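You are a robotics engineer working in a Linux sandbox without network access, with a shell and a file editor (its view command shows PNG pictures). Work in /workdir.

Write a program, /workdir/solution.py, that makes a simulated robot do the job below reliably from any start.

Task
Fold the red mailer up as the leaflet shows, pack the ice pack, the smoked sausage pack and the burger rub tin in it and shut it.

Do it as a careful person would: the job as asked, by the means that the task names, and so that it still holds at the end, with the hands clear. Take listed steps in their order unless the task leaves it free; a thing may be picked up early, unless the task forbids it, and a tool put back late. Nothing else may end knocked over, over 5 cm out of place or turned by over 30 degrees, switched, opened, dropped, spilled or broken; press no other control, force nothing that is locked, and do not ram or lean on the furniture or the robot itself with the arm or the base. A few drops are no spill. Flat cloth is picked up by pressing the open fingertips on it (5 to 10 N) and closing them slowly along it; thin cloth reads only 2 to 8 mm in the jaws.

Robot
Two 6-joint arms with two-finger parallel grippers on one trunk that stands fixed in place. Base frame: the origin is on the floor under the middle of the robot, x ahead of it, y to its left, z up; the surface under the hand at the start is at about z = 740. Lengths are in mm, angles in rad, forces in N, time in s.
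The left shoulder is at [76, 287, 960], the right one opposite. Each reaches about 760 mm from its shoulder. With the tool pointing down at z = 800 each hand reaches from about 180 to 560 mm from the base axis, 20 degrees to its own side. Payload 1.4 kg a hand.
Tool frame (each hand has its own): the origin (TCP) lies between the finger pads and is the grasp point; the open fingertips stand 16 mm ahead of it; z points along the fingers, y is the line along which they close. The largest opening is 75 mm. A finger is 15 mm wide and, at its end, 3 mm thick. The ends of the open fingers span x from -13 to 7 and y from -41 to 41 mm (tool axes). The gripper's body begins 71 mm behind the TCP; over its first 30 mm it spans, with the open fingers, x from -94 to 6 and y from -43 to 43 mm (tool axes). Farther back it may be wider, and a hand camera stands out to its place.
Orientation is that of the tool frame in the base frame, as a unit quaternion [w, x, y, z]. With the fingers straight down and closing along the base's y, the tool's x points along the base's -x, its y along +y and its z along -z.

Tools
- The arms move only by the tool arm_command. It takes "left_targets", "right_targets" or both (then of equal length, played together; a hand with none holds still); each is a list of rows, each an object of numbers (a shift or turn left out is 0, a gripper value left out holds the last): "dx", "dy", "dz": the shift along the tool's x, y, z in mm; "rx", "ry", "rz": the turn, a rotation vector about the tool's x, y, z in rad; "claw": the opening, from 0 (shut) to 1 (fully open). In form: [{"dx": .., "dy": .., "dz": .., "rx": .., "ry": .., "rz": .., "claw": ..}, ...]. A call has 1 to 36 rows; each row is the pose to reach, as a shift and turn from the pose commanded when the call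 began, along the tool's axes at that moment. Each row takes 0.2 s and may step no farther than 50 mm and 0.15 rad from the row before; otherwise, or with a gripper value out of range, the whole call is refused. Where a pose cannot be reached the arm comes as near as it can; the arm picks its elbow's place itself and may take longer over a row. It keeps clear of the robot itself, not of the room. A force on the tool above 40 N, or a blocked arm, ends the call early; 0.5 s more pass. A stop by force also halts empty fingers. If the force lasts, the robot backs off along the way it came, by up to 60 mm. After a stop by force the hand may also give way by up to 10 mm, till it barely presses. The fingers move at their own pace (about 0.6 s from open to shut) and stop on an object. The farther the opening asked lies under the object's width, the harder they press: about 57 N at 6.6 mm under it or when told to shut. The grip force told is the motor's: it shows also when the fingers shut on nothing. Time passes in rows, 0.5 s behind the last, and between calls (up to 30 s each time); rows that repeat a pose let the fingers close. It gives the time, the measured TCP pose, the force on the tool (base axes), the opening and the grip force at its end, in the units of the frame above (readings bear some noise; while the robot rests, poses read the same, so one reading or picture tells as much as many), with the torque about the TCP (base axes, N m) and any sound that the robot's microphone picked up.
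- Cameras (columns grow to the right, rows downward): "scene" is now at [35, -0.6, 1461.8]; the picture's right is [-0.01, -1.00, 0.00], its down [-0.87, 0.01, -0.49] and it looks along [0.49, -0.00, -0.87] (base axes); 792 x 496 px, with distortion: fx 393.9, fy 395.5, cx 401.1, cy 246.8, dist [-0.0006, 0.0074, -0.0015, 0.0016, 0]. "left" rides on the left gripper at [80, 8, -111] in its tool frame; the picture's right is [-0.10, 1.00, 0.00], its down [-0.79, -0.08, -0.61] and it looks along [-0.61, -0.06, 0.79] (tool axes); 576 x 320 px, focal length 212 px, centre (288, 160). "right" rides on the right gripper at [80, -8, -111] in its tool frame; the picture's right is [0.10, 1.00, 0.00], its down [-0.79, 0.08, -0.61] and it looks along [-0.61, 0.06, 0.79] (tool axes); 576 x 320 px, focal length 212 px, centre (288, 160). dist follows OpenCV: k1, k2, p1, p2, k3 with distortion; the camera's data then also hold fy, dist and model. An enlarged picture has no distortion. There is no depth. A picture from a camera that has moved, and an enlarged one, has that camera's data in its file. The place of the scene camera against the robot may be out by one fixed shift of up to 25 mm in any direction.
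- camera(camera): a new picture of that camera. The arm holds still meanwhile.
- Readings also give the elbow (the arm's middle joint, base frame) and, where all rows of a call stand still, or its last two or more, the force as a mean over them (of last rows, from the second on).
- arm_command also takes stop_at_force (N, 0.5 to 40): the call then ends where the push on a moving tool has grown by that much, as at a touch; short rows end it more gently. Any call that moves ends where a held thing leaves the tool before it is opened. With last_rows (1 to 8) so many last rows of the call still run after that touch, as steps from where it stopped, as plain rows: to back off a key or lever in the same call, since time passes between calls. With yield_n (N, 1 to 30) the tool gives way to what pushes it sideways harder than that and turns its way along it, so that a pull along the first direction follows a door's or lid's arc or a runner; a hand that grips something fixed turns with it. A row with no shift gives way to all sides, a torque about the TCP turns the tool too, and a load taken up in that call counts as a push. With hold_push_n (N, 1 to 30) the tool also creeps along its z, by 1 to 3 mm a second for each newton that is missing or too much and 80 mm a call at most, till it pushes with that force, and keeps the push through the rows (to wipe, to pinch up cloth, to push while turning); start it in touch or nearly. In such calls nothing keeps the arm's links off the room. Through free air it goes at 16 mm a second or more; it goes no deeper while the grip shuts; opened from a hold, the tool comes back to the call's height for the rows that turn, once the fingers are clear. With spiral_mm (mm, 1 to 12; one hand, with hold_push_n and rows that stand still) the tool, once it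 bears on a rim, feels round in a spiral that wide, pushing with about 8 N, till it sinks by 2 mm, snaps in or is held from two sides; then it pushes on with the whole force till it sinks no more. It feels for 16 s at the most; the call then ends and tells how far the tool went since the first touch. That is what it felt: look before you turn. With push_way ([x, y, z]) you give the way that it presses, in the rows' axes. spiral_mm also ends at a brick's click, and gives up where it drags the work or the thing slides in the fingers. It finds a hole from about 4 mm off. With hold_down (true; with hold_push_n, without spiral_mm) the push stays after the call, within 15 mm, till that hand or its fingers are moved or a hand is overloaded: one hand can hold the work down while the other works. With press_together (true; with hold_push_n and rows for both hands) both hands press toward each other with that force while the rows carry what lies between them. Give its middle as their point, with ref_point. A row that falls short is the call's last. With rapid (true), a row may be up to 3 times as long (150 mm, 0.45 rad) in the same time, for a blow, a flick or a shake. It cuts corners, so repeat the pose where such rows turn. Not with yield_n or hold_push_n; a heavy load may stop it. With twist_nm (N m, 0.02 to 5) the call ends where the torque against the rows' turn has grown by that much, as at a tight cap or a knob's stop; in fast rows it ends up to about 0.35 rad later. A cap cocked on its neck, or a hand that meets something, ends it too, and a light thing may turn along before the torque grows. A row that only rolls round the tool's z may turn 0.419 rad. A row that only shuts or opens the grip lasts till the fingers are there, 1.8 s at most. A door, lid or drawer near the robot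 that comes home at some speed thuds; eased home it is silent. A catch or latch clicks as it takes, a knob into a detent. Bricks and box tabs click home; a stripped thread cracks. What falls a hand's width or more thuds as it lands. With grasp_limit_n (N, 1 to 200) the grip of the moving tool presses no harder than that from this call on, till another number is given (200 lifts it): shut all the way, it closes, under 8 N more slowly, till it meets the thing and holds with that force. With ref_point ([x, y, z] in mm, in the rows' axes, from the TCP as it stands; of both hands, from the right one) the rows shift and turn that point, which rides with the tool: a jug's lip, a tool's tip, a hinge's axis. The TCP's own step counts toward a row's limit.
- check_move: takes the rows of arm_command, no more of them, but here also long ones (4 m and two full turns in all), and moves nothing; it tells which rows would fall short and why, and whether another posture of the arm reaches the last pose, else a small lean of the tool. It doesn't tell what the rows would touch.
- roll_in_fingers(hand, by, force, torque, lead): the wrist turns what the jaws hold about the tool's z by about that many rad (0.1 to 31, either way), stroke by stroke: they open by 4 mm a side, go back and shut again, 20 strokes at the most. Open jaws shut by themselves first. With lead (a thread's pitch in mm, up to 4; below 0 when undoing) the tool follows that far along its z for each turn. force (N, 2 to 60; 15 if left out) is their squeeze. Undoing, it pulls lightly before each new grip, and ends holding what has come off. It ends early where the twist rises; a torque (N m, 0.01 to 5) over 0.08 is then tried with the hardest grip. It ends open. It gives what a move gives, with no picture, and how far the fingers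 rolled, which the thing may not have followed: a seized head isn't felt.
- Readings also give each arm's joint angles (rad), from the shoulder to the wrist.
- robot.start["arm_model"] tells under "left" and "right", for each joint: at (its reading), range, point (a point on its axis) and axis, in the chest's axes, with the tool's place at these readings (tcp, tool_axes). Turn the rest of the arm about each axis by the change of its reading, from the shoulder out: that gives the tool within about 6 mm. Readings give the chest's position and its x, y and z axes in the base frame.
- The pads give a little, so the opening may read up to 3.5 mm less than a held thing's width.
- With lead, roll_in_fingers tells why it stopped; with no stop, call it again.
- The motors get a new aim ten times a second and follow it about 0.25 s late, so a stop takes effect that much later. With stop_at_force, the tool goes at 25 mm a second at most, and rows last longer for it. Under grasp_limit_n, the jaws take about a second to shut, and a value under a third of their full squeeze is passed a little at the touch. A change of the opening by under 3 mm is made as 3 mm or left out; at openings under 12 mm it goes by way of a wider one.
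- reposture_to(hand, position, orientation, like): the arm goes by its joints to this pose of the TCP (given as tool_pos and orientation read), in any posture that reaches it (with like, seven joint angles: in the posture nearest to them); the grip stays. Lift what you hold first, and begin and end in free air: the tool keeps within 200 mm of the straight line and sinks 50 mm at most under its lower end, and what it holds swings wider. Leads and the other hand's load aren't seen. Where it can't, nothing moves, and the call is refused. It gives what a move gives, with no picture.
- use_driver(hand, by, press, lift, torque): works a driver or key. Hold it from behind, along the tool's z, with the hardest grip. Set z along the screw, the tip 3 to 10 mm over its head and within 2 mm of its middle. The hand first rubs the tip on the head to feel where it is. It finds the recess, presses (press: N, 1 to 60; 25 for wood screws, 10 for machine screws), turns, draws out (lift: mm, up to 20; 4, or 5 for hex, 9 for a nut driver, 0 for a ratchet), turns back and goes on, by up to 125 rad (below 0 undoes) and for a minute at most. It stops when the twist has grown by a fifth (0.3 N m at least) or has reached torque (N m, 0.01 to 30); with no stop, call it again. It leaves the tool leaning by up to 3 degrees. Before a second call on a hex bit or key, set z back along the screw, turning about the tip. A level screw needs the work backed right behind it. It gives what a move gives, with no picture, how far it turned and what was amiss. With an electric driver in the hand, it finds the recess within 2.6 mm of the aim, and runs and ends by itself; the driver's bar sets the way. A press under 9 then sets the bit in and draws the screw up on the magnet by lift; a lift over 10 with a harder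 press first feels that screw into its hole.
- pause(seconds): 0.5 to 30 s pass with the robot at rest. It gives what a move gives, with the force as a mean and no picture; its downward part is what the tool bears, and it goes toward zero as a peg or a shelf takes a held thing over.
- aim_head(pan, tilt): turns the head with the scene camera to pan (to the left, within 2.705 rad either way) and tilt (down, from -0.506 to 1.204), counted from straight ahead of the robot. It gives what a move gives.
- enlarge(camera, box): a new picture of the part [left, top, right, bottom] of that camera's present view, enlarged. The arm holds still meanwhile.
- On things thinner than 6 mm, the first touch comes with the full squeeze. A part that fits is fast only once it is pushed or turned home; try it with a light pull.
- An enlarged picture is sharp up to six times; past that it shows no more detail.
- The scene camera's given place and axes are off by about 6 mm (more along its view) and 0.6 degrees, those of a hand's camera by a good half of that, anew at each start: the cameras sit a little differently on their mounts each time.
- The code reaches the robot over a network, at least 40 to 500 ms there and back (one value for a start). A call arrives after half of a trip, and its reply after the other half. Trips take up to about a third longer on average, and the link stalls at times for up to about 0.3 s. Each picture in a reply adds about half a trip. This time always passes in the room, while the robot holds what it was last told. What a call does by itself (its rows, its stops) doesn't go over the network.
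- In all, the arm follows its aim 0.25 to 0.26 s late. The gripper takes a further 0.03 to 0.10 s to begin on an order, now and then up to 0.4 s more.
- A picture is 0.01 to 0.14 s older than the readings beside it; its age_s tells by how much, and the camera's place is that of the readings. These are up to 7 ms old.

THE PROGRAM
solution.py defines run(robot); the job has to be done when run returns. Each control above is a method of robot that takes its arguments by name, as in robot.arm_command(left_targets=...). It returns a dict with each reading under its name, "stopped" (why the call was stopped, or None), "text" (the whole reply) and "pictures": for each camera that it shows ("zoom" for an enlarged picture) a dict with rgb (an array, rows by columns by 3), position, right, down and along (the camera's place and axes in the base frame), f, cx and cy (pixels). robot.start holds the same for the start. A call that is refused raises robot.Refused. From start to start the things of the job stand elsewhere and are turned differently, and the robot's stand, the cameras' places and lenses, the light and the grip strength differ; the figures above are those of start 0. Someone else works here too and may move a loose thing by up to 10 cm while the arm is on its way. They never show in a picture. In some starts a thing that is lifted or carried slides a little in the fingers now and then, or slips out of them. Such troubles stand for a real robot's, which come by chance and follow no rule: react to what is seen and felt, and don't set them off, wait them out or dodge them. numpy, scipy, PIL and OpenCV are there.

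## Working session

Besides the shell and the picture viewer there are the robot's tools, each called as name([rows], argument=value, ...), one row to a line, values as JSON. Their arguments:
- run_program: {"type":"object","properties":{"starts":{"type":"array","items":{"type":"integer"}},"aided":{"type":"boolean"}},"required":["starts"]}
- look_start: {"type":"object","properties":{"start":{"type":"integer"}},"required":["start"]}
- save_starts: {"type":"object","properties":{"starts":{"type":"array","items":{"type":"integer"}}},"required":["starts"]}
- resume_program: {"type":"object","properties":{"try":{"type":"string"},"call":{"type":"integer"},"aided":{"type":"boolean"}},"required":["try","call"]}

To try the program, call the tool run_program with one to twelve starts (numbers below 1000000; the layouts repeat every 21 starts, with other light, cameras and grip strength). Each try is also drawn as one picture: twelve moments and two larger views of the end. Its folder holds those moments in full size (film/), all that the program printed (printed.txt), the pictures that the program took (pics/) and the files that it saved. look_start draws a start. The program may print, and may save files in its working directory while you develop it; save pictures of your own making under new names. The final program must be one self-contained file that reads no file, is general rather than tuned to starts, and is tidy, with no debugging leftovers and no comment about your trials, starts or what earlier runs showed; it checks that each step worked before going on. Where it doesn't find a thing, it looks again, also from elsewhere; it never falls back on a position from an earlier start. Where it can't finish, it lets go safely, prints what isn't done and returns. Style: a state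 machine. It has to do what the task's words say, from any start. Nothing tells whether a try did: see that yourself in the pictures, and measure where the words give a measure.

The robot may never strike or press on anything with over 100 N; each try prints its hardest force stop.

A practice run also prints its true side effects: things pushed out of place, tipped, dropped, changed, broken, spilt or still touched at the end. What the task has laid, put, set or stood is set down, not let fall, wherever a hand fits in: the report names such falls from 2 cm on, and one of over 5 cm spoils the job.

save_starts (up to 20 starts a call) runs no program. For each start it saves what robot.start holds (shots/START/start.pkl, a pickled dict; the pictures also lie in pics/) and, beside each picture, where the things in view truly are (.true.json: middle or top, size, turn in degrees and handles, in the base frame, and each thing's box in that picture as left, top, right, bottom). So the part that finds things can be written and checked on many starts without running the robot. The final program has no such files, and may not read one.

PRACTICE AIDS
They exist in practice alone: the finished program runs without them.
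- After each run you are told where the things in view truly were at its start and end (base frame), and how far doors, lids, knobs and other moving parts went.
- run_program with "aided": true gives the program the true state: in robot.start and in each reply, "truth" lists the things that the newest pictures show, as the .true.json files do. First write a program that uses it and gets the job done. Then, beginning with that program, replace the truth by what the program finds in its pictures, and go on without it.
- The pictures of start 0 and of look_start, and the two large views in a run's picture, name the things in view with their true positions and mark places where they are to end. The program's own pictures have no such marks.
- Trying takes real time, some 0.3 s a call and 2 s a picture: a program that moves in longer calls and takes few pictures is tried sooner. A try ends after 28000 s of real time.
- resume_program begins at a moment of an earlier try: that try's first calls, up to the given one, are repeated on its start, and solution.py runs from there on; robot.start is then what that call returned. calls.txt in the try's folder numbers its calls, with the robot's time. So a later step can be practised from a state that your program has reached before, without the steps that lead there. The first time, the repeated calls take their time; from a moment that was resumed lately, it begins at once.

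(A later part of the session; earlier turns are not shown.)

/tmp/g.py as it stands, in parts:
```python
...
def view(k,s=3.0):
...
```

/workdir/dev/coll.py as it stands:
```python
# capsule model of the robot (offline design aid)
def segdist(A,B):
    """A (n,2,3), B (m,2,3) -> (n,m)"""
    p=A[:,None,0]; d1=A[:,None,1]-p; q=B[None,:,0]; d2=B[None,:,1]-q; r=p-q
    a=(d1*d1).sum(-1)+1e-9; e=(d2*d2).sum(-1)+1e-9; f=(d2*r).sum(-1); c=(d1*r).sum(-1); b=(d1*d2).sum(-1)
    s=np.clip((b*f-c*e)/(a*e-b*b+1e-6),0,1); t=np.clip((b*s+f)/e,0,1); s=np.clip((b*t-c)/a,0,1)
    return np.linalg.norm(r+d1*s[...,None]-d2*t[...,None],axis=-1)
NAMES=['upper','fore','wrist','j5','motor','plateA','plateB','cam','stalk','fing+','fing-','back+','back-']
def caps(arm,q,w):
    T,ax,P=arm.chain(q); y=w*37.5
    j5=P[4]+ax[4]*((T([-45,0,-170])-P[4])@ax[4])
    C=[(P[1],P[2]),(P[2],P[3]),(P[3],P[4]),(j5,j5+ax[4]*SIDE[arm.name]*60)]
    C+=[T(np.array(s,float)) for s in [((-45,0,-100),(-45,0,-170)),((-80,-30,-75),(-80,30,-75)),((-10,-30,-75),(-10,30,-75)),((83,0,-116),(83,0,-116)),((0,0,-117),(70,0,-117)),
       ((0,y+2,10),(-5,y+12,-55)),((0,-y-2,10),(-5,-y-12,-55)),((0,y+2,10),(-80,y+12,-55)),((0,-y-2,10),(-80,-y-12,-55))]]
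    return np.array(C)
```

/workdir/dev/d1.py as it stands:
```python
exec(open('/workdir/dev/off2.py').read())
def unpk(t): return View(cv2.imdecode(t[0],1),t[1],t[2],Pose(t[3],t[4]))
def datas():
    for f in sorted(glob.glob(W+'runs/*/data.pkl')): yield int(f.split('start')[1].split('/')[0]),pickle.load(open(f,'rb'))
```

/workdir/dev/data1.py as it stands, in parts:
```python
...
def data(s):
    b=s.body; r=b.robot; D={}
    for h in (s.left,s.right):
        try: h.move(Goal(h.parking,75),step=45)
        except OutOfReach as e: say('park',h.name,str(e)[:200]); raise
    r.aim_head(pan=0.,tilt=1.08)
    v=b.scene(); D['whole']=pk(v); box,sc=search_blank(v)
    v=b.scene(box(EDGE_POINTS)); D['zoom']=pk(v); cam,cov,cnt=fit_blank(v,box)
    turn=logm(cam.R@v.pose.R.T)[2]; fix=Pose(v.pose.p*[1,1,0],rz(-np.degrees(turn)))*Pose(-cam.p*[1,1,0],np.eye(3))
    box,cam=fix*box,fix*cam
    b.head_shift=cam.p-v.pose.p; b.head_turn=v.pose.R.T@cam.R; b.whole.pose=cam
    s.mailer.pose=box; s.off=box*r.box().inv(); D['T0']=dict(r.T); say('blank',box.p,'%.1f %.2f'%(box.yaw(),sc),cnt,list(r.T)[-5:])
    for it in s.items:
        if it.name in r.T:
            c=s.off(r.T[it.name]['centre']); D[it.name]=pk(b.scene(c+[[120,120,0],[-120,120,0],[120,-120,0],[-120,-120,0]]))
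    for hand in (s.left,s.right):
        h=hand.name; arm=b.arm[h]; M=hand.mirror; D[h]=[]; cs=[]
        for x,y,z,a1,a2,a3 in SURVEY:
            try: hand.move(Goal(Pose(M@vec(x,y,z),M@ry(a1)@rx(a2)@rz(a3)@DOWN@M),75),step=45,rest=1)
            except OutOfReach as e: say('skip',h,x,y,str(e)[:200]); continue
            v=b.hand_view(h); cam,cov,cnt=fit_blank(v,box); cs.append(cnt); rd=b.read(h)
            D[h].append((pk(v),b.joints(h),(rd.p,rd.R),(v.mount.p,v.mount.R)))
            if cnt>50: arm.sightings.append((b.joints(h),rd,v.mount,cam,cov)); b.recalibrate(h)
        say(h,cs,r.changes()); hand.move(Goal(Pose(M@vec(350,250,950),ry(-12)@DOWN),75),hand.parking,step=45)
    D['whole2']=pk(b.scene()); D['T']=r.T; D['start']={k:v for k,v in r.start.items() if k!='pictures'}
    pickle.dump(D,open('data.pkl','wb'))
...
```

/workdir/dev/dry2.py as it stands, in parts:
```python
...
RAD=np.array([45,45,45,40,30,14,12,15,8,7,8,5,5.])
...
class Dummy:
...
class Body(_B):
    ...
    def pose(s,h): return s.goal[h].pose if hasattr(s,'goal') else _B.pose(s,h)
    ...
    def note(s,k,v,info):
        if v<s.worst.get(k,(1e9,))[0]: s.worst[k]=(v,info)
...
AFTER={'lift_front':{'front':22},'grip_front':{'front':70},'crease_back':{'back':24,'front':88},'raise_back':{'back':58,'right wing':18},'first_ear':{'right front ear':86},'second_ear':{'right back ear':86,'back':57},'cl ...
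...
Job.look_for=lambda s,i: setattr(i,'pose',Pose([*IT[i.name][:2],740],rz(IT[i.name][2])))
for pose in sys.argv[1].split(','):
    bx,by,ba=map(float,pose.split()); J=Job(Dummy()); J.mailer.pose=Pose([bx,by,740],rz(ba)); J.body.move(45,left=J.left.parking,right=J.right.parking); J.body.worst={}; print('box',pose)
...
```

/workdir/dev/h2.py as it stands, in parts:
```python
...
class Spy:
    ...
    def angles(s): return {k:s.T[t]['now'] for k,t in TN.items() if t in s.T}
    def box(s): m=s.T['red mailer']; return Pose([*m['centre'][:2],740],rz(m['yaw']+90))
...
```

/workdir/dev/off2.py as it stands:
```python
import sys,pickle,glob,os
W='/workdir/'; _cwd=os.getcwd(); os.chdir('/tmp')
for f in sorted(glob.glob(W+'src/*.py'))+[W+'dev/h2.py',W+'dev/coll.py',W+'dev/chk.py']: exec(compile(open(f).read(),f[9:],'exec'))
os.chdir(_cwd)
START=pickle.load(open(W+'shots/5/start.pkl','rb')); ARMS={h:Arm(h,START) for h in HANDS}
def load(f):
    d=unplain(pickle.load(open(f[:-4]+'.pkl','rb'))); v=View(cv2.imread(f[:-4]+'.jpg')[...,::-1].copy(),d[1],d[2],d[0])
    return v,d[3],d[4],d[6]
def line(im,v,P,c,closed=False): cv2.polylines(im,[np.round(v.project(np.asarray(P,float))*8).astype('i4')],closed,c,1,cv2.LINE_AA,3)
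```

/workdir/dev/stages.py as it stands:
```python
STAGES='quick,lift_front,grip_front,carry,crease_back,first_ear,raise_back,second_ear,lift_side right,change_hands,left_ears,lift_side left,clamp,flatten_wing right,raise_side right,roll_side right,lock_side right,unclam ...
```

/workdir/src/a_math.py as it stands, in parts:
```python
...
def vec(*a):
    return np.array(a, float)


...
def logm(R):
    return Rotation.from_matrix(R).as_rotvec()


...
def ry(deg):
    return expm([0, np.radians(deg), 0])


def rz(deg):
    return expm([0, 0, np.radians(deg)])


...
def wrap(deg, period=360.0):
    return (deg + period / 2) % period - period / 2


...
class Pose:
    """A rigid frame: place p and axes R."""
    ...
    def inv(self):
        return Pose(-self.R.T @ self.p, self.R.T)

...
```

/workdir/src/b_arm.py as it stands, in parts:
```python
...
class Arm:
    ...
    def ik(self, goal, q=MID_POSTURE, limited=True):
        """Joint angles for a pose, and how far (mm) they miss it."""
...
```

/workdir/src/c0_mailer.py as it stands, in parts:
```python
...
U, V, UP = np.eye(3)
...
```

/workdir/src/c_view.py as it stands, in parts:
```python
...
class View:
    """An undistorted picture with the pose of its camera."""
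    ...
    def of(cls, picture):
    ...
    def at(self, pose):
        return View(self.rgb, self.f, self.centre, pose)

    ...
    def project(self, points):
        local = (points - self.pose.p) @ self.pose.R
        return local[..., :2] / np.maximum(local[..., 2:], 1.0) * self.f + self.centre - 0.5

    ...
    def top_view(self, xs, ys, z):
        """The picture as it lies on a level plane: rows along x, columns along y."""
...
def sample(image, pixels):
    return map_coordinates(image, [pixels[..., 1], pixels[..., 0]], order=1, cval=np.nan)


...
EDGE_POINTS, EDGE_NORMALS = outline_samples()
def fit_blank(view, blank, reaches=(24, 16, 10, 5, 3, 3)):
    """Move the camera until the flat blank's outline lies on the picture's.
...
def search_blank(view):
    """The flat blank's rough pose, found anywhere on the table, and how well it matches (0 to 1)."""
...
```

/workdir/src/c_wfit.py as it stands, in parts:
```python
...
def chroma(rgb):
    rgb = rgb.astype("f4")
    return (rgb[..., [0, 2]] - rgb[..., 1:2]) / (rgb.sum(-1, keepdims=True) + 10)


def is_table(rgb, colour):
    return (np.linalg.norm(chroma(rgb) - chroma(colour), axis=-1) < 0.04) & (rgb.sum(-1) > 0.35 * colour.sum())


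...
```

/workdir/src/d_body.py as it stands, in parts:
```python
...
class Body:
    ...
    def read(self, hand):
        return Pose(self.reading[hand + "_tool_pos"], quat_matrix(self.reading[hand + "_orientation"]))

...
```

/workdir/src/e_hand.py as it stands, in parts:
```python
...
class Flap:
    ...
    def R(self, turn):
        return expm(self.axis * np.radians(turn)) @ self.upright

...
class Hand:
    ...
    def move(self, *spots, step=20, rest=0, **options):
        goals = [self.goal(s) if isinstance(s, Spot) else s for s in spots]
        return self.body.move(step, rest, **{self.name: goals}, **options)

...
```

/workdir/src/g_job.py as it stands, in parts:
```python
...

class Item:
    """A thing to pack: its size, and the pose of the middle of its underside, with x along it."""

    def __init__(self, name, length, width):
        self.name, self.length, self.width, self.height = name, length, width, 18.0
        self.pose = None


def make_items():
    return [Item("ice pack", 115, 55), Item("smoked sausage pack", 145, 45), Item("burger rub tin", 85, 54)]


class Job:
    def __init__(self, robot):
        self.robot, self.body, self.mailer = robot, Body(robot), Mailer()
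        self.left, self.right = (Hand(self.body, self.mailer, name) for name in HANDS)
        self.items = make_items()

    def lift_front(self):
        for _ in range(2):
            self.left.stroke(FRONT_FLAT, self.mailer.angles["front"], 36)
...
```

View /tmp/a.png

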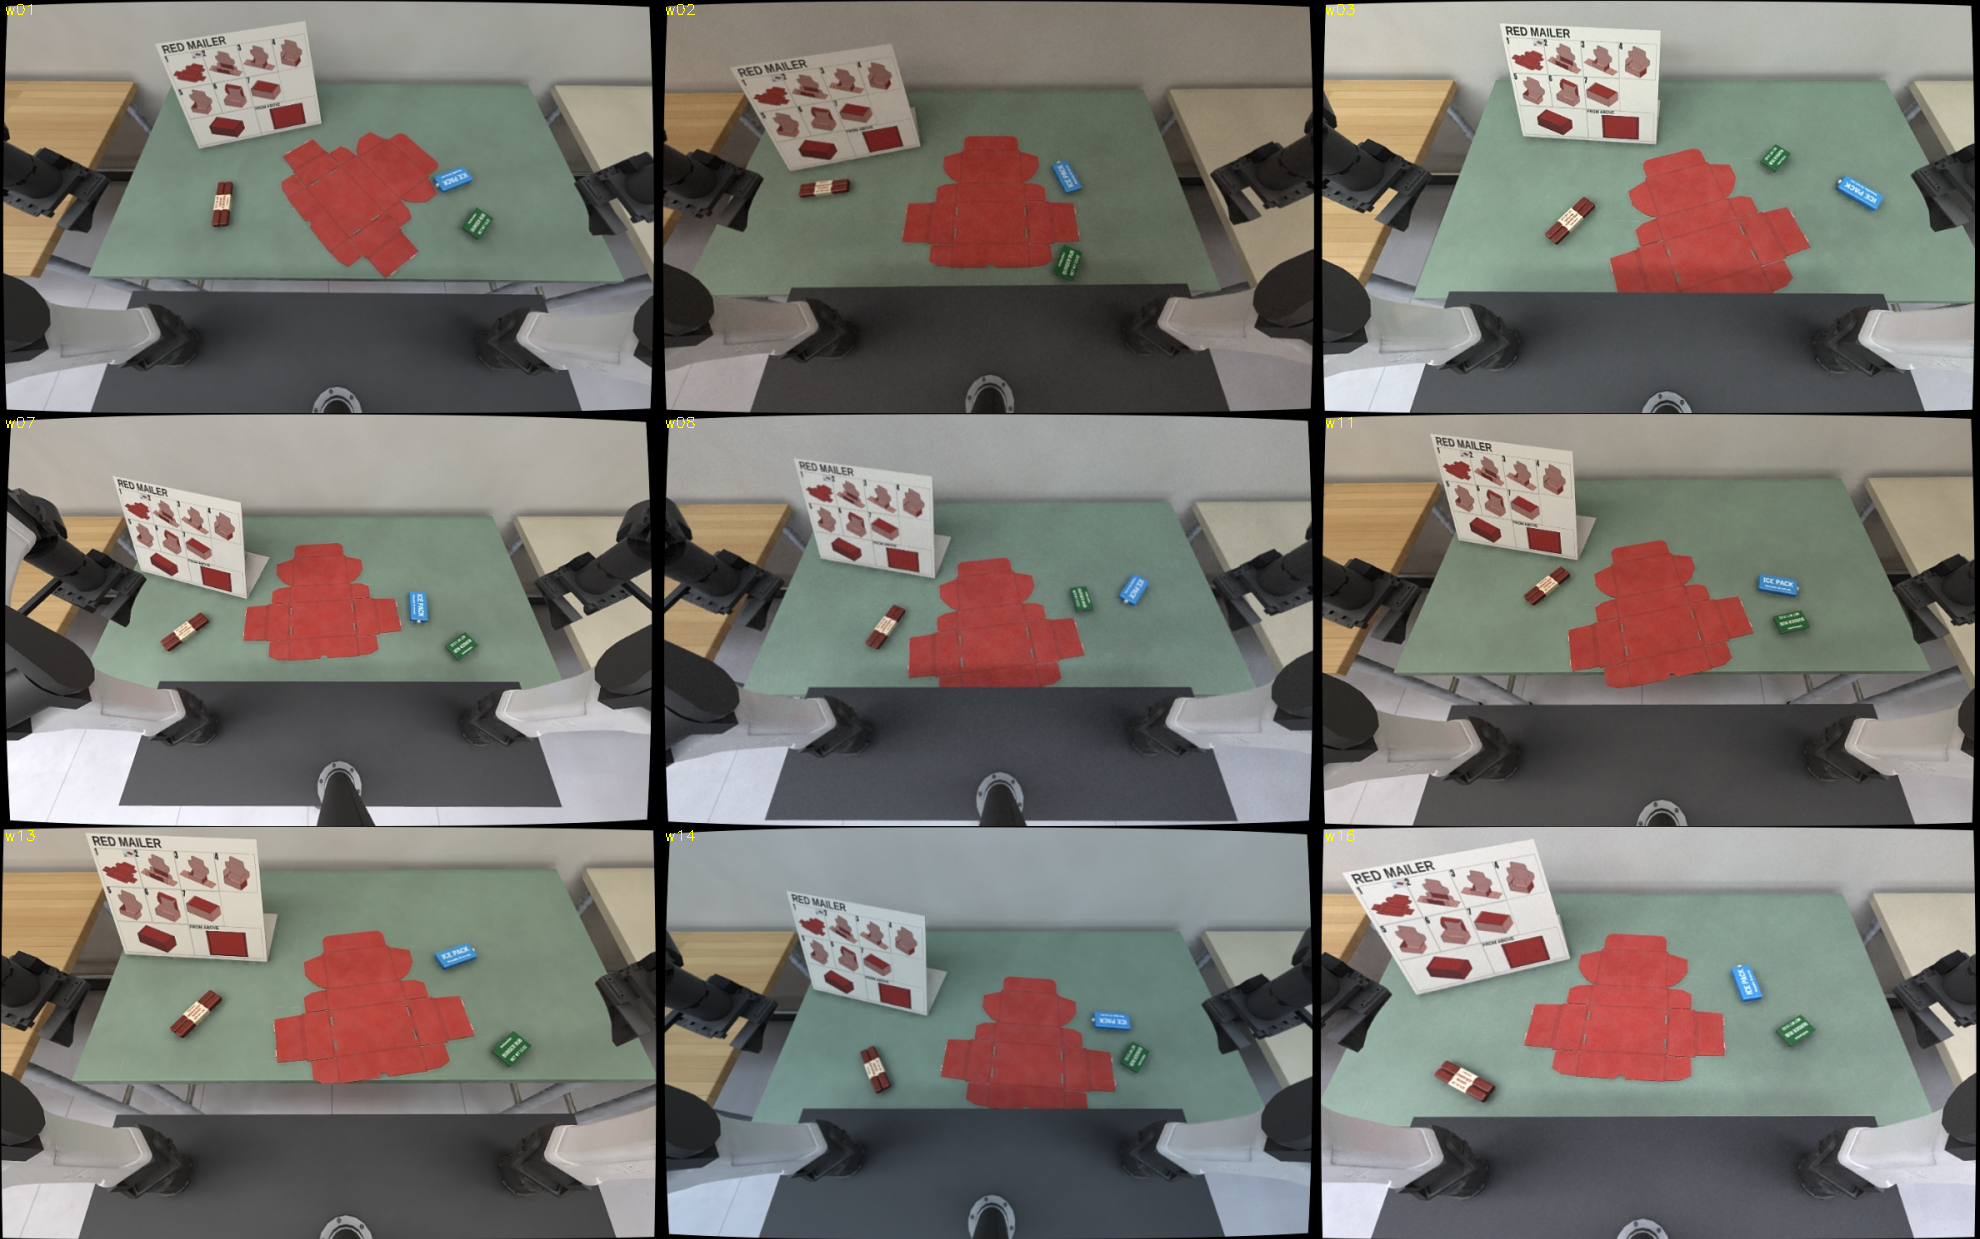

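```bash
cd /workdir
cat > dev/leaf.py <<'E'
LEAF={14:(626,395,-105),18:(590,462,-83),7:(620,483,-107),8:(688,397,-102),16:(673,453,-73)}
def leaf_dist(K,l):
    F=Pose([l[0],l[1],740],rz(l[2]+90))*Pose([-96,0,0],ry(-63))
    P=F.inv()(K[:,0,None]+(K[:,1]-K[:,0])[:,None]*np.linspace(0,1,8)[:,None])
    d=np.linalg.norm(P-np.clip(P,[0,-210,-3],[297,210,0]),axis=-1).min(1)-RAD; return d.min(),NAMES[d.argmin()]
_send0=Body.send
def _send(s,rows,o):
    if 'left' in rows:
        for _,q,g in rows['left']:
            K=caps(s.arm['left'],s.arm['left'].ik(g.pose,q,False)[0],g.width/75)
            for k,l in LEAF.items(): d,n=leaf_dist(K,l); s.note('L%d'%k,d-25,n)
    _send0(s,rows,o)
Body.send=_send
E
sed -i 's/^for pose in sys.argv\[1\]/if os.environ.get("LEAF"): exec(open(W+"dev\/leaf.py").read())\nfor pose in sys.argv[1]/' dev/dry2.py
LEAF=1 python3 dev/dry2.py "385 0 0,385 -60 0" 1 40 | grep -v '^[0-9]' | cut -c1-170 | head -120
```

```text
box 385 0 0
   look joint=12(l4) table=13(lknuckle)!!
   look joint=12(l4) table=13(lknuckle)!!
   l swung joint=5(l4)!!
   look joint=12(l4)
   l regrip joint=14(l3)
   r under joint=7(r3)
   r top table=23(rknuckle)
   look table=5(rknuckle)!!
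   l sweep 90 lag -0.0 f 1.6 L14=-66(wrist)!! L18=-65(wrist)!! L7=-70(wrist)!! L8=-31(j5)!!
   l sweep 90 lag 0.0 f 1.6 L14=5(back+) L7=10(plateA)
   l top table=23(lknuckle)
   look table=5(lknuckle)!!
   r behind joint=13(r3)
   look joint=4(r4)!!
   l picked body=-3(lcam)!!
   l lifted body=-3(lcam)!!
   look joint=8(r3)
   l wing L7=-5(plateA)!!
   l guide arms=41(back-/fing+)
   l guide arms=40(back-/fing+)
   l guide arms=40(back-/fing+)
   l guide arms=39(back-/fing+)
   l away arms=41(back-/fing+)
box 385 -60 0
   l top joint=10(l3)
   look joint=0(l4)!! table=13(lknuckle)!!
   l top joint=10(l3)
   look joint=0(l4)!! table=13(lknuckle)!!
  FAIL crease_back the left arm is too short ['"src/g_job.py", line 101, in crease_back', 'File "src/e_hand.py", line 89, in move']
```

```bash
cd /workdir && python3 - <<'E'
exec(open('/workdir/dev/d1.py').read())
DD=dict(datas()); ims=[]
for s in (0,1,3,4,6,9,10,11,12,13,15,17,19):
    st=pickle.load(open(W+'shots/%d/start.pkl'%s,'rb'))
    v=unpk(DD[s]['whole']) if s in DD else View.of(st['pictures']['scene'])
    xs,ys=np.arange(900,400,-2.),np.arange(700,50,-2.)
    t=v.top_view(xs,ys,740).copy()
    for x in range(500,900,100): cv2.line(t,(0,(900-x)//2),(400,(900-x)//2),(255,255,0),1); cv2.putText(t,str(x),(0,(900-x)//2-2),0,.4,(255,255,0))
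    for y in range(100,700,100): cv2.line(t,((700-y)//2,0),((700-y)//2,300),(255,255,0),1); cv2.putText(t,str(y),((700-y)//2+2,246),0,.4,(255,255,0))
    cv2.putText(t,'S%d'%s,(260,20),0,.7,(0,255,255),2); ims.append(t[...,::-1])
ims+=[0*ims[0]]*2
cv2.imwrite('/tmp/a.png',np.vstack([np.hstack(ims[i:i+5]) for i in (0,5,10)]))
E
```

```text
(no output)
```

View /tmp/a.png

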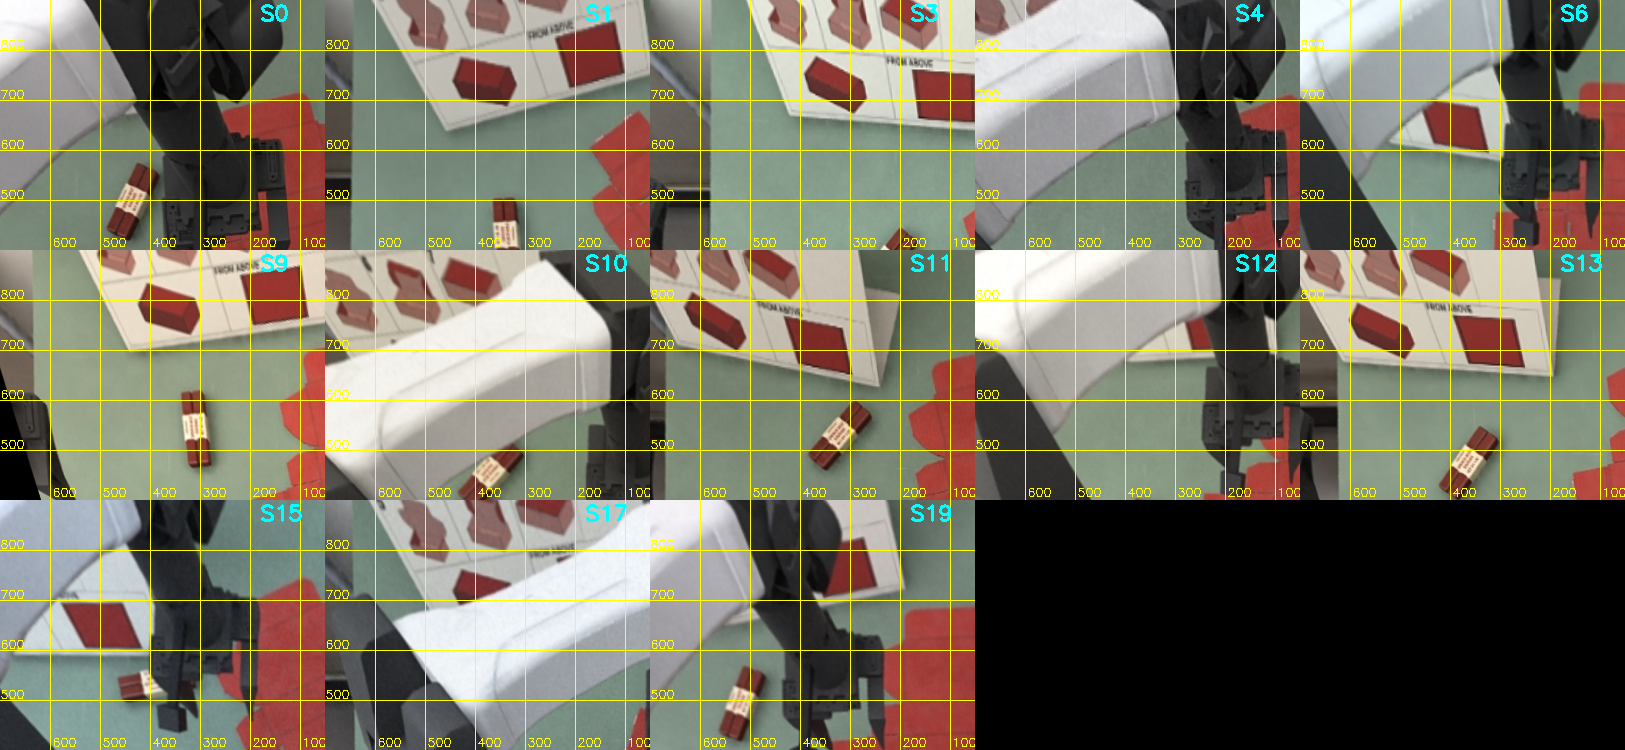

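```bash
cd /workdir && cat > dev/feas.py <<'E'
import sys; A=sys.argv[1:]; sys.argv=['x','385 0 0','1','1']
exec(open('/workdir/dev/dry2.py').read())
rep=lambda t:None
def trial(x,y,a,stages):
    global J
    J=Job(Dummy()); J.mailer.pose=Pose([x,y,740],rz(a)); J.body.move(45,left=J.left.parking,right=J.right.parking); out=''
    for group in stages:
        J.body.worst={}
        try:
            for st in group:
                name,*g=st.split(); getattr(J,name)(*[getattr(J,h) for h in g]); J.mailer.angles.update(AFTER.get(st,{}))
            w=J.body.worst; out+='%3d%s/%2d '%(w['joint'][0],w['joint'][1],min(w['body'][0],99))
        except OutOfReach: out+='  --     '
    return out
if A[0]=='front':
  for a in map(float,A[1].split(',')):
    print('yaw',a)
    for x in (330,350,370,400,430): print(x,'| '.join(trial(x,y,a,[['lift_front','grip_front'],['crease_back']]) for y in (-80,-40,0,40,80)),flush=True)
E
sed -i 's/for _ in range(2):\n            self.left.stroke/XX/' src/g_job.py
(python3 dev/feas.py front -24,-12 > /tmp/f1 & python3 dev/feas.py front 0,12,24 > /tmp/f2; wait); cat /tmp/f1 /tmp/f2
```

```text
box 385 0 0
yaw -24.0
330   0l4/-5   --     |   8l4/-5   --     |  14l4/-5  -6l4/18 |  18l4/-5  -1l4/18 |  14l3/-6  -5l6/18 
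350  -6l4/14   --     |   4l4/14   --     |  10l4/14   --     |  15l4/14  -9l4/37 |  18l3/13  -5l6/37 
370   --       --     |   0l4/34   --     |   7l4/34   --     |  12l4/33   --     |  16l4/33 -13l4/57 
400   --       --     | -11l4/63   --     |   0l4/63   --     |   6l4/63   --     |  11l4/62   --     
430   --       --     |   --       --     | -11l4/92   --     |   0l4/91   --     |   4l4/90   --     
yaw -12.0
330   5l4/-13   --     |  12l4/-13   4l4/11 |  18l4/-13   7l4/11 |  21l4/-14   7l3/11 |  14l3/-14   8l3/11 
350   0l4/ 5   --     |   8l4/ 5  -7l4/29 |  14l4/ 5   1l4/29 |  18l4/ 5   4l4/29 |  17l3/ 5   5l4/29 
370  -9l4/25   --     |   3l4/25   --     |  10l4/25  -8l4/49 |  15l4/25  -1l4/49 |  18l4/25   0l4/49 
400   --       --     |  -6l4/54   --     |   3l4/54   --     |   9l4/54   --     |  13l4/54 -15l4/78 
430   --       --     |   --       --     |  -6l4/84   --     |   1l4/84   --     |   6l4/84   --     
box 385 0 0
yaw 0.0
330  12l4/-14  15l4/ 0 |  18l4/-14  11l3/ 0 |  22l4/-14   4l3/ 0 |  23l4/-14  -1l3/ 0 |  18l3/-14  -3l3/ 0 
350   7l4/ 2   9l4/12 |  14l4/ 2  13l4/12 |  19l4/ 2   7l3/12 |  22l4/ 2   2l3/12 |  20l3/ 2   0l3/12 
370   0l4/22  -6l3/30 |   9l4/22   7l4/30 |  15l4/22  10l4/30 |  19l4/22   6l3/30 |  21l4/22   4l3/30 
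400   --       --     |   0l4/51   --     |   8l4/51  -1l4/60 |  13l4/51   3l4/60 |  16l4/51   4l4/60 
430   --       --     |   --       --     |   0l4/80   --     |   6l4/80   --     |  10l4/80   --     
yaw 12.0
330  21l4/-15  15r6/-12 |  23l4/-15  14l3/-12 |  23l4/-15   6l3/-12 |  23l4/-15  -1l3/-12 |  23l4/-15  -7l3/-12 
350  16l4/-5  14r4/ 2 |  22l4/-5  16l3/ 2 |  23l4/-5   8l3/ 2 |  23l4/-5   1l3/ 2 |  23l4/-5  -4l3/ 2 
370  10l4/14  10r4/18 |  17l4/14  13r4/18 |  21l4/14  11l3/18 |  23l4/14   4l3/18 |  23l4/14  -5r3/18 
400   --       0r4/41 |   9l4/44   3r4/41 |  15l4/44   5r4/41 |  18l4/44   --     |  21l4/44   --     
430   --       --     |   --       --     |   6l4/74   --     |  11l4/74   --     |  15l4/74   --     
yaw 24.0
330  22l4/-15   3r4/-15 |  23l4/-15   5r4/-15 |  23l4/-15   6r4/-15 |  23l4/-15   4l3/-15 |  23l4/-15 -44r3/-15 
350  23l4/-15  -3r4/-15 |  23l4/-15  -1r4/-15 |  23l4/-15  -2r4/-15 |  23l4/-15 -15r3/-15 |  23l4/-15   --     
370  20l4/-1   --     |  23l4/-1   --     |  23l4/-1   --     |  23l4/-1   --     |  23l4/-1   --     
400  10l3/26   --     |  19l4/26   --     |  23l4/26   --     |  23l4/26   --     |  23l4/26   --     
430   --       --     |   8l4/54   --     |  15l4/54   --     |  19l4/54   --     |  21l4/54   --     
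```

```bash
cd /workdir && python3 - <<'E'
exec(open('/workdir/dev/d1.py').read())
np.set_printoptions(precision=2)
rows=[]
for s,D in datas():
    v=unpk(D['whole']); z=unpk(D['zoom']); box,_=search_blank(v); cam,_,_=fit_blank(z,box)
    turn=logm(cam.R@z.pose.R.T)[2]; fix=Pose(z.pose.p*[1,1,0],rz(-np.degrees(turn)))*Pose(-cam.p*[1,1,0],np.eye(3)); box=fix*box; cam=fix*cam
    m=D['T0']['red mailer']; off=box*Pose([*m['centre'][:2],740],rz(m['yaw']+90)).inv()
    ring=sample(v.rgb[...,0].astype('f4'),v.project(box(EDGE_POINTS+EDGE_NORMALS*15))); col=np.array([np.nanmedian(sample(v.rgb[...,c].astype('f4'),v.project(box(EDGE_POINTS+EDGE_NORMALS*15)))) for c in range(3)])
    o='%d table %s %s'%(s,col.round(),chroma(col)); ims=[]
    for it in make_items():
        if it.name not in D: ims.append(np.zeros((110,190,3),'u1')); continue
        w=unpk(D[it.name]); t=D['T0'][it.name]; P=off*Pose([*t['centre'][:2],740],rz(t['yaw']))
        top=w.at(P.inv()*w.pose).top_view(np.arange(-95,95.),np.arange(-55,55.),18); ims.append(top.transpose(1,0,2))
        c=top[int(95-it.length/2+3):int(95+it.length/2-3),int(55-it.width/2+3):int(55+it.width/2-3)].reshape(-1,3); o+=' | %s %s'%(np.median(c,0).round(),chroma(np.median(c,0)))
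    print(o); rows.append(np.vstack(ims))
cv2.imwrite('/tmp/a.png',np.hstack(rows)[...,::-1])
E
```

```text
1 table [115. 131. 117.] [-0.04 -0.04] | [ 62. 139. 204.] [-0.19  0.16] | [112.  55.  48.] [ 0.25 -0.03] | [43. 93. 57.] [-0.25 -0.18]
11 table [114. 125. 108.] [-0.03 -0.05] | [ 63. 135. 192.] [-0.18  0.14] | [114.  52.  43.] [ 0.28 -0.04] | [44. 91. 53.] [-0.24 -0.19]
13 table [134. 134. 117.] [-0.   -0.04] | [ 69. 146. 207.] [-0.18  0.14] | [124.  60.  51.] [ 0.26 -0.04] | [47. 97. 56.] [-0.24 -0.2 ]
14 table [101. 117. 112.] [-0.05 -0.02] | [ 55. 134. 209.] [-0.19  0.18] | [99. 53. 50.] [ 0.22 -0.01] | [37. 87. 57.] [-0.26 -0.16]
16 table [139. 159. 148.] [-0.04 -0.03] | [ 77. 166. 248.] [-0.18  0.16] | [141.  73.  69.] [ 0.23 -0.01] | [ 54. 112.  73.] [-0.23 -0.16]
18 table [154. 155. 143.] [-0.   -0.02] | [ 86. 185. 254.] [-0.19  0.13] | [149.  78.  71.] [ 0.23 -0.02] | [ 56. 121.  76.] [-0.25 -0.17]
2 table [ 94. 103.  87.] [-0.03 -0.05] | [ 54. 111. 156.] [-0.17  0.14] | [96. 44. 36.] [ 0.28 -0.04] | [27. 68. 34.] [-0.29 -0.24]
3 table [133. 144. 128.] [-0.03 -0.04] | [ 73. 160. 230.] [-0.18  0.15] | [126.  64.  56.] [ 0.24 -0.03] | [ 48. 106.  64.] [-0.25 -0.18]
7 table [133. 137. 122.] [-0.01 -0.04] | [ 71. 149. 217.] [-0.17  0.15] | [128.  65.  57.] [ 0.24 -0.03] | [ 49. 101.  60.] [-0.24 -0.19]
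8 table [115. 120. 112.] [-0.01 -0.02] | [ 61. 137. 205.] [-0.18  0.16] | [109.  56.  51.] [ 0.23 -0.02] | [44. 95. 61.] [-0.24 -0.16]
```

View /tmp/a.png

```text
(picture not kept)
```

```bash
cd /workdir && cat > src/c_xitems.py <<'E'


# ---------------------------------------------------------------- the things to pack

def rectangle(length, width):
    return np.array([(a * length / 2, b * width / 2, 0) for a, b in ((1, 1), (-1, 1), (-1, -1), (1, -1))])


def filled(shape, corners):
    corners = np.round(np.clip(corners, -4000, 4000) * 16).astype("i4")
    return cv2.fillPoly(np.zeros(shape, "u1"), [corners], 1, shift=4).astype("f4")


class Item:
    """A thing to pack: its size, its colour, and the pose of the middle of its underside, with x along it."""

    height = 18.0

    def __init__(self, name, length, width, tint, band=0.0):
        self.name, self.length, self.width, self.tint, self.band = name, length, width, vec(*tint), band
        self.pose = None

    def outline(self, pose=None, margin=0.0):
        return (pose or self.pose)(rectangle(self.length + 2 * margin, self.width + 2 * margin))

    def votes(self, rgb, table_colour):
        """1 where a picture has this thing's colour, -1 where it has the table's or the card's."""
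        tints, lit = chroma(rgb), rgb.sum(-1) > 50
        own = np.linalg.norm(tints - self.tint, axis=-1) < 0.11
        table = np.linalg.norm(tints - chroma(table_colour), axis=-1) < 0.06
        return lit * np.where(own, 1, np.where(table | (tints[..., 0] > 0.3), -1, 0)).astype("f4")

    def search(self, view, table_colour, middle, reach):
        """The best match within reach (along x and y) of middle, and how good it is (up to 1)."""
        cell, half = 3.0, 32
        xs, ys = (np.arange(m - r - half * cell, m + r + half * cell + 1, cell) for m, r in zip(middle, reach))
        votes = self.votes(view.top_view(xs, ys, middle[2] + 0.6 * self.height), table_colour)
        best = (None, -np.inf)
        for yaw in range(0, 180, 6):
            def patch(length, width):
                return filled((2 * half + 1,) * 2, (rectangle(length, width) @ rz(yaw).T)[:, 1::-1] / cell + half)

            band = patch(self.band - 8, self.width) * (self.band > 0)
            body = patch(self.length, self.width) * (1 - band)
            ring = patch(self.length + 36, self.width + 36) - patch(self.length + 14, self.width + 14)
            match = (cv2.matchTemplate(votes, (body / body.sum() - ring / ring.sum()) / 2, cv2.TM_CCORR)
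                     - cv2.matchTemplate(np.maximum(votes, 0), band / (band.sum() + 1) / 2, cv2.TM_CCORR))
            i, j = np.unravel_index(match.argmax(), match.shape)
            if match[i, j] > best[1]:
                best = (Pose([xs[i + half], ys[j + half], middle[2]], rz(yaw)), match[i, j])
        return best

    def refine(self, view, table_colour, pose):
        """Move the pose till the thing's silhouette covers its colour in the picture."""
        votes = self.votes(cv2.GaussianBlur(view.rgb, (0, 0), 0.7), table_colour)

        def score(trial):
            corners = np.vstack([self.outline(trial), self.outline(trial) + UP * self.height])
            return (filled(votes.shape, cv2.convexHull(view.project(corners).astype("f4"))[:, 0]) * votes).sum()

        for step in (2.0, 1.0, 0.5):
            for way in (V, U, UP):
                trials = [pose * Pose(way * (1 - UP) * k * step, rz(way[2] * k * step)) for k in range(-4, 5)]
                scores = np.array([score(trial) for trial in trials])
                good = np.flatnonzero(scores > scores.max() - 0.005 * abs(scores.max()) - 1)
                pose = trials[good[len(good) // 2]]
        return pose


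def make_items():
    return [Item("ice pack", 108, 55, (-0.18, 0.15)), Item("smoked sausage pack", 145, 45, (0.24, -0.03), 48),
            Item("burger rub tin", 85, 54, (-0.25, -0.18))]
E
python3 - <<'E'
s=open('src/g_job.py').read()
a=s.index('class Item:'); b=s.index('class Job:')
open('src/g_job.py','w').write(s[:a]+s[b:])
E
cat > /tmp/t.py <<'E'
exec(open('/workdir/dev/d1.py').read())
import time
for s,D in datas():
    v=unpk(D['whole']); z=unpk(D['zoom']); box,_=search_blank(v); cam,_,_=fit_blank(z,box)
    turn=logm(cam.R@z.pose.R.T)[2]; fix=Pose(z.pose.p*[1,1,0],rz(-np.degrees(turn)))*Pose(-cam.p*[1,1,0],np.eye(3)); box=fix*box; cam=fix*cam; v.pose=cam
    m=D['T0']['red mailer']; off=box*Pose([*m['centre'][:2],740],rz(m['yaw']+90)).inv()
    col=np.array([np.nanmedian(sample(v.rgb[...,c].astype('f4'),v.project(box(EDGE_POINTS+EDGE_NORMALS*15)))) for c in range(3)]); o='%2d'%s; t0=time.time()
    for it in make_items():
        t=D['T0'][it.name]; P=off*Pose([*t['centre'][:2],740],rz(t['yaw']))
        p,sc=it.search(v,col,vec(450,0,740),(300,680)); r=it.refine(unpk(D[it.name]),col,p)
        w=View(v.rgb.copy(),v.f,v.centre,v.pose); cv2.fillPoly(w.rgb,[np.round(v.project(it.outline(P,25)+UP*9)).astype('i4')],tuple(map(float,col)))
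        e=P.inv()*p; f=P.inv()*r; o+=' | %.2f(%.2f) %3d %3d %3d > %3d %3d %4.1f'%(sc,it.search(w,col,vec(450,0,740),(300,680))[1],*e.p[:2],wrap(e.yaw(),180),*f.p[:2],wrap(f.yaw(),180))
    print(o,'%.1fs'%(time.time()-t0),(cam.p-z.pose.p).round())
E
python3 /tmp/t.py
```

```text
 1 | 0.85(0.36)  -3  -1   1 >   0   0  2.2 | 0.85(0.37)   2   0   1 >   0   0  2.7 | 0.64(0.41)   2   0   0 >   7   0  1.7 1.3s [  0.   0. -12.]
11 | 0.89(0.35)   0  -5   0 >   0  -1 -0.3 | 0.89(0.39)   4  -1  -1 >   2   0 -3.3 | 0.66(0.41)  -2   1   4 >  -1   1  3.7 1.3s [0. 0. 2.]
13 | 0.89(0.35)  -2  -2   1 >  -2   0  1.9 | 0.92(0.37)   4  -2  -1 >   2   0 -1.6 | 0.68(0.42)   3   0   1 >   5   0 -0.1 1.3s [0. 0. 4.]
14 | 0.96(0.38)  -3   0   0 >  -1   0  1.6 | 0.79(0.47)  -2  -1   0 >   2   0  2.1 | 0.60(0.42)  -2   0  -3 >  -4   0 -1.4 1.4s [  0.   0. -11.]
16 | 0.85(0.37)   0   2   1 >   1   1 -0.7 | 0.81(0.34)   2   0   2 >   3  -1  0.3 | 0.59(0.39)  -2  -3  -1 >  -4  -5  1.3 1.4s [ 0. -0.  3.]
18 | 0.79(0.40)  -5   1   2 >  -5   1  0.0 | 0.89(0.42)   0   0   0 >   0   3  0.5 | 0.67(0.39)   0   2   5 >  -5   1  0.0 1.3s [  0.  -0. -20.]
 2 | 0.87(0.35)   0   1   0 >   0   1 -0.2 | 0.89(0.37)   0  -3  -2 >  -1  -1 -1.2 | 0.59(0.42)   5   0   1 >   5   0 -1.2 1.3s [0. 0. 4.]
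 3 | 0.87(0.33)  -4   3  -1 >  -4   0  0.6 | 0.87(0.31)  -1   1   2 >  -3   0  2.1 | 0.67(0.37)  -2   3   0 >  -6   0  1.1 1.3s [  0.   0. -11.]
 7 | 0.88(0.35)  -3   0   0 >  -2   0 -0.9 | 0.89(0.40)   0   2   2 >  -2   0  2.1 | 0.64(0.43)  -3  -1  -3 >  -6  -1  0.6 1.3s [ 0.  0. -8.]
 8 | 0.89(0.38)  -4  -3   2 >  -3  -4  0.4 | 0.86(0.40)   3   1   1 >   2   1  2.4 | 0.61(0.43)  -3   0   0 >  -9   2 -2.6 1.3s [  0.  -0. -13.]
```

```bash
cd /workdir && cat > src/c_xitems.py <<'E'


# ---------------------------------------------------------------- the things to pack

def rectangle(length, width):
    return np.array([(a * length / 2, b * width / 2, 0) for a, b in ((1, 1), (-1, 1), (-1, -1), (1, -1))])


def filled(shape, corners):
    corners = np.round(np.clip(corners, -4000, 4000) * 16).astype("i4")
    return cv2.fillPoly(np.zeros(shape, "u1"), [corners], 1, shift=4).astype("f4")


class Item:
    """A thing to pack: its size, its colour, and the pose of the middle of its underside, with x along it."""

    height = 18.0

    def __init__(self, name, length, width, tint, level, band=0.0):
        self.name, self.length, self.width, self.band = name, length, width, band
        self.tint, self.level = vec(*tint), level
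        self.pose = None

    def outline(self, pose=None, margin=0.0):
        return (pose or self.pose)(rectangle(self.length + 2 * margin, self.width + 2 * margin))

    def coloured(self, rgb, table_colour):
        """Where a picture has this thing's colour, be it paled by its white print."""
        tints, way = chroma(rgb) - chroma(table_colour), self.tint - chroma(table_colour)
        share = tints @ way / (way @ way)
        aside = np.linalg.norm(tints - share[..., None] * way, axis=-1)
        return (share > 0.42) & (share < 1.4) & (aside < 0.08) & (rgb.sum(-1) > 50)

    def match(self, view, table_colour, middle, reach, cell, yaws):
        half = int(96 / cell)
        xs, ys = (np.arange(m - r - half * cell, m + r + half * cell + 1, cell) for m, r in zip(middle, reach))
        top = view.top_view(xs, ys, middle[2] + self.level)
        own, bare = self.coloured(top, table_colour).astype("f4"), is_table(top, table_colour, 0.06).astype("f4")
        best = (None, -np.inf)
        for yaw in yaws:
            def patch(length, width):
                return filled((2 * half + 1,) * 2, (rectangle(length, width) @ rz(yaw).T)[:, 1::-1] / cell + half)

            whole, band = patch(self.length, self.width), patch(self.band, self.width) * (self.band > 0)
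            ring = patch(self.length + 30, self.width + 30) - patch(self.length + 8, self.width + 8)
            body, band, ring, whole = (m / (m.sum() + 1) for m in (whole * (1 - band), band, ring, whole))
            match = (cv2.matchTemplate(own, body - ring - 0.3 * band, cv2.TM_CCORR)
                     + cv2.matchTemplate(bare, 0.2 * (ring - whole), cv2.TM_CCORR))
            i, j = np.unravel_index(match.argmax(), match.shape)
            if match[i, j] > best[1]:
                best = (Pose([xs[i + half], ys[j + half], middle[2]], rz(yaw)), match[i, j])
        return best

    def search(self, view, table_colour, middle, reach):
        """The thing's pose, if it shows within reach (along x and y) of middle."""
        pose, _ = self.match(view, table_colour, middle, reach, 3.0, range(0, 180, 8))
        pose, self.score = self.match(view, table_colour, pose.p, (6, 6), 1.0, pose.yaw() + np.arange(-7.5, 8, 1.5))
        return pose if self.score > 0.5 else None


def make_items():
    return [Item("ice pack", 108, 55, (-0.18, 0.15), 10), Item("smoked sausage pack", 145, 45, (0.22, -0.03), 10, 48),
            Item("burger rub tin", 85, 54, (-0.25, -0.18), 16)]
E
sed -i 's/^def is_table(rgb, colour):/def is_table(rgb, colour, tolerance=0.04):/; s/axis=-1) < 0.04) & (rgb.sum(-1) > 0.35/axis=-1) < tolerance) \& (rgb.sum(-1) > 0.35/' src/c_wfit.py
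python3 - <<'E'
s=open('/tmp/t.py').read()
a=s.index("        p,sc=it.search"); b=s.index("    print(o,")
s=s[:a]+'''        p=it.search(v,col,vec(450,0,740),(300,680)); sc=it.score; r=it.search(unpk(D[it.name]),col,p.p,(20,20)); sc2=it.score
        w=View(v.rgb.copy(),v.f,v.centre,v.pose); cv2.fillPoly(w.rgb,[np.round(v.project(it.outline(P,25)+UP*9)).astype('i4')],tuple(map(float,col))); it.search(w,col,vec(450,0,740),(300,680))
        e=P.inv()*p; f=P.inv()*r; o+=' | %.2f %.2f(%.2f) %2d %2d %2d > %2d %2d %2d'%(sc,sc2,it.score,*e.p[:2],wrap(e.yaw(),180),*f.p[:2],wrap(f.yaw(),180))
'''+s[b:]
open('/tmp/t.py','w').write(s)
E
python3 /tmp/t.py
```

```text
 1 | 1.06 1.00(0.15) -3  0  1 > -1  0  1 | 1.04 1.02(0.37)  0  0  0 >  0  0  0 | 0.80 0.90(0.16) -1  0 -1 >  0  0 -1 1.5s [  0.   0. -12.]
11 | 1.07 1.03(0.16) -1 -3  0 > -1 -3  0 | 1.02 0.95(0.44)  3  0  1 >  2 -1  0 | 0.85 0.94(0.16)  2  4  0 >  2  3  0 1.4s [0. 0. 2.]
13 | 1.06 1.01(0.15) -2 -1  0 > -3 -1  0 | 1.07 1.01(0.47)  2 -1  0 >  2 -1  0 | 0.85 0.93(0.15) -1  0  0 > -1  0  0 1.4s [0. 0. 4.]
14 | 1.08 1.02(0.17) -3  0  1 > -2  0  0 | 1.06 1.03(0.65)  1  0  1 >  2  0  1 | 0.77 0.88(0.16)  1  0  0 >  1  0  0 1.4s [  0.   0. -11.]
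16 | 0.98 0.99(0.14)  0  1  0 >  0  2  0 | 1.01 0.97(0.48)  0 -1  0 >  0 -1  1 | 0.79 0.90(0.15)  0 -2  0 >  0 -4  0 1.4s [ 0. -0.  3.]
18 | 0.88 0.98(0.17) -5  1  0 > -4  1  0 | 1.10 1.03(0.54)  1  0  0 >  0  0 -1 | 0.85 0.93(0.16)  3  1  1 >  3  1  1 1.5s [  0.  -0. -20.]
 2 | 1.12 1.03(0.15)  0  1  0 >  0  1  0 | 1.07 0.76(0.44) -2 -3  2 > -1 -4  0 | 0.79 0.80(0.16)  0  0  1 >  0  0  1 1.4s [0. 0. 4.]
 3 | 0.91 0.95(0.14) -4  3 -3 > -4  3  1 | 1.10 1.06(0.44) -3  0  0 > -2  1  0 | 0.84 0.93(0.15)  2  2 -1 >  1  1 -1 1.4s [  0.   0. -11.]
 7 | 1.07 1.01(0.16) -2  0  0 > -2  0  0 | 1.12 1.02(0.64)  0  0  0 >  0  0  0 | 0.84 0.93(0.16)  1  0 -1 >  0 -1  0 1.4s [ 0.  0. -8.]
 8 | 1.06 0.96(0.17) -5 -4 -2 > -4 -4  0 | 1.13 1.07(0.65)  1  1  0 >  0  2  0 | 0.75 0.89(0.17)  0 -2  0 > -1 -2  0 1.4s [  0.  -0. -13.]
```

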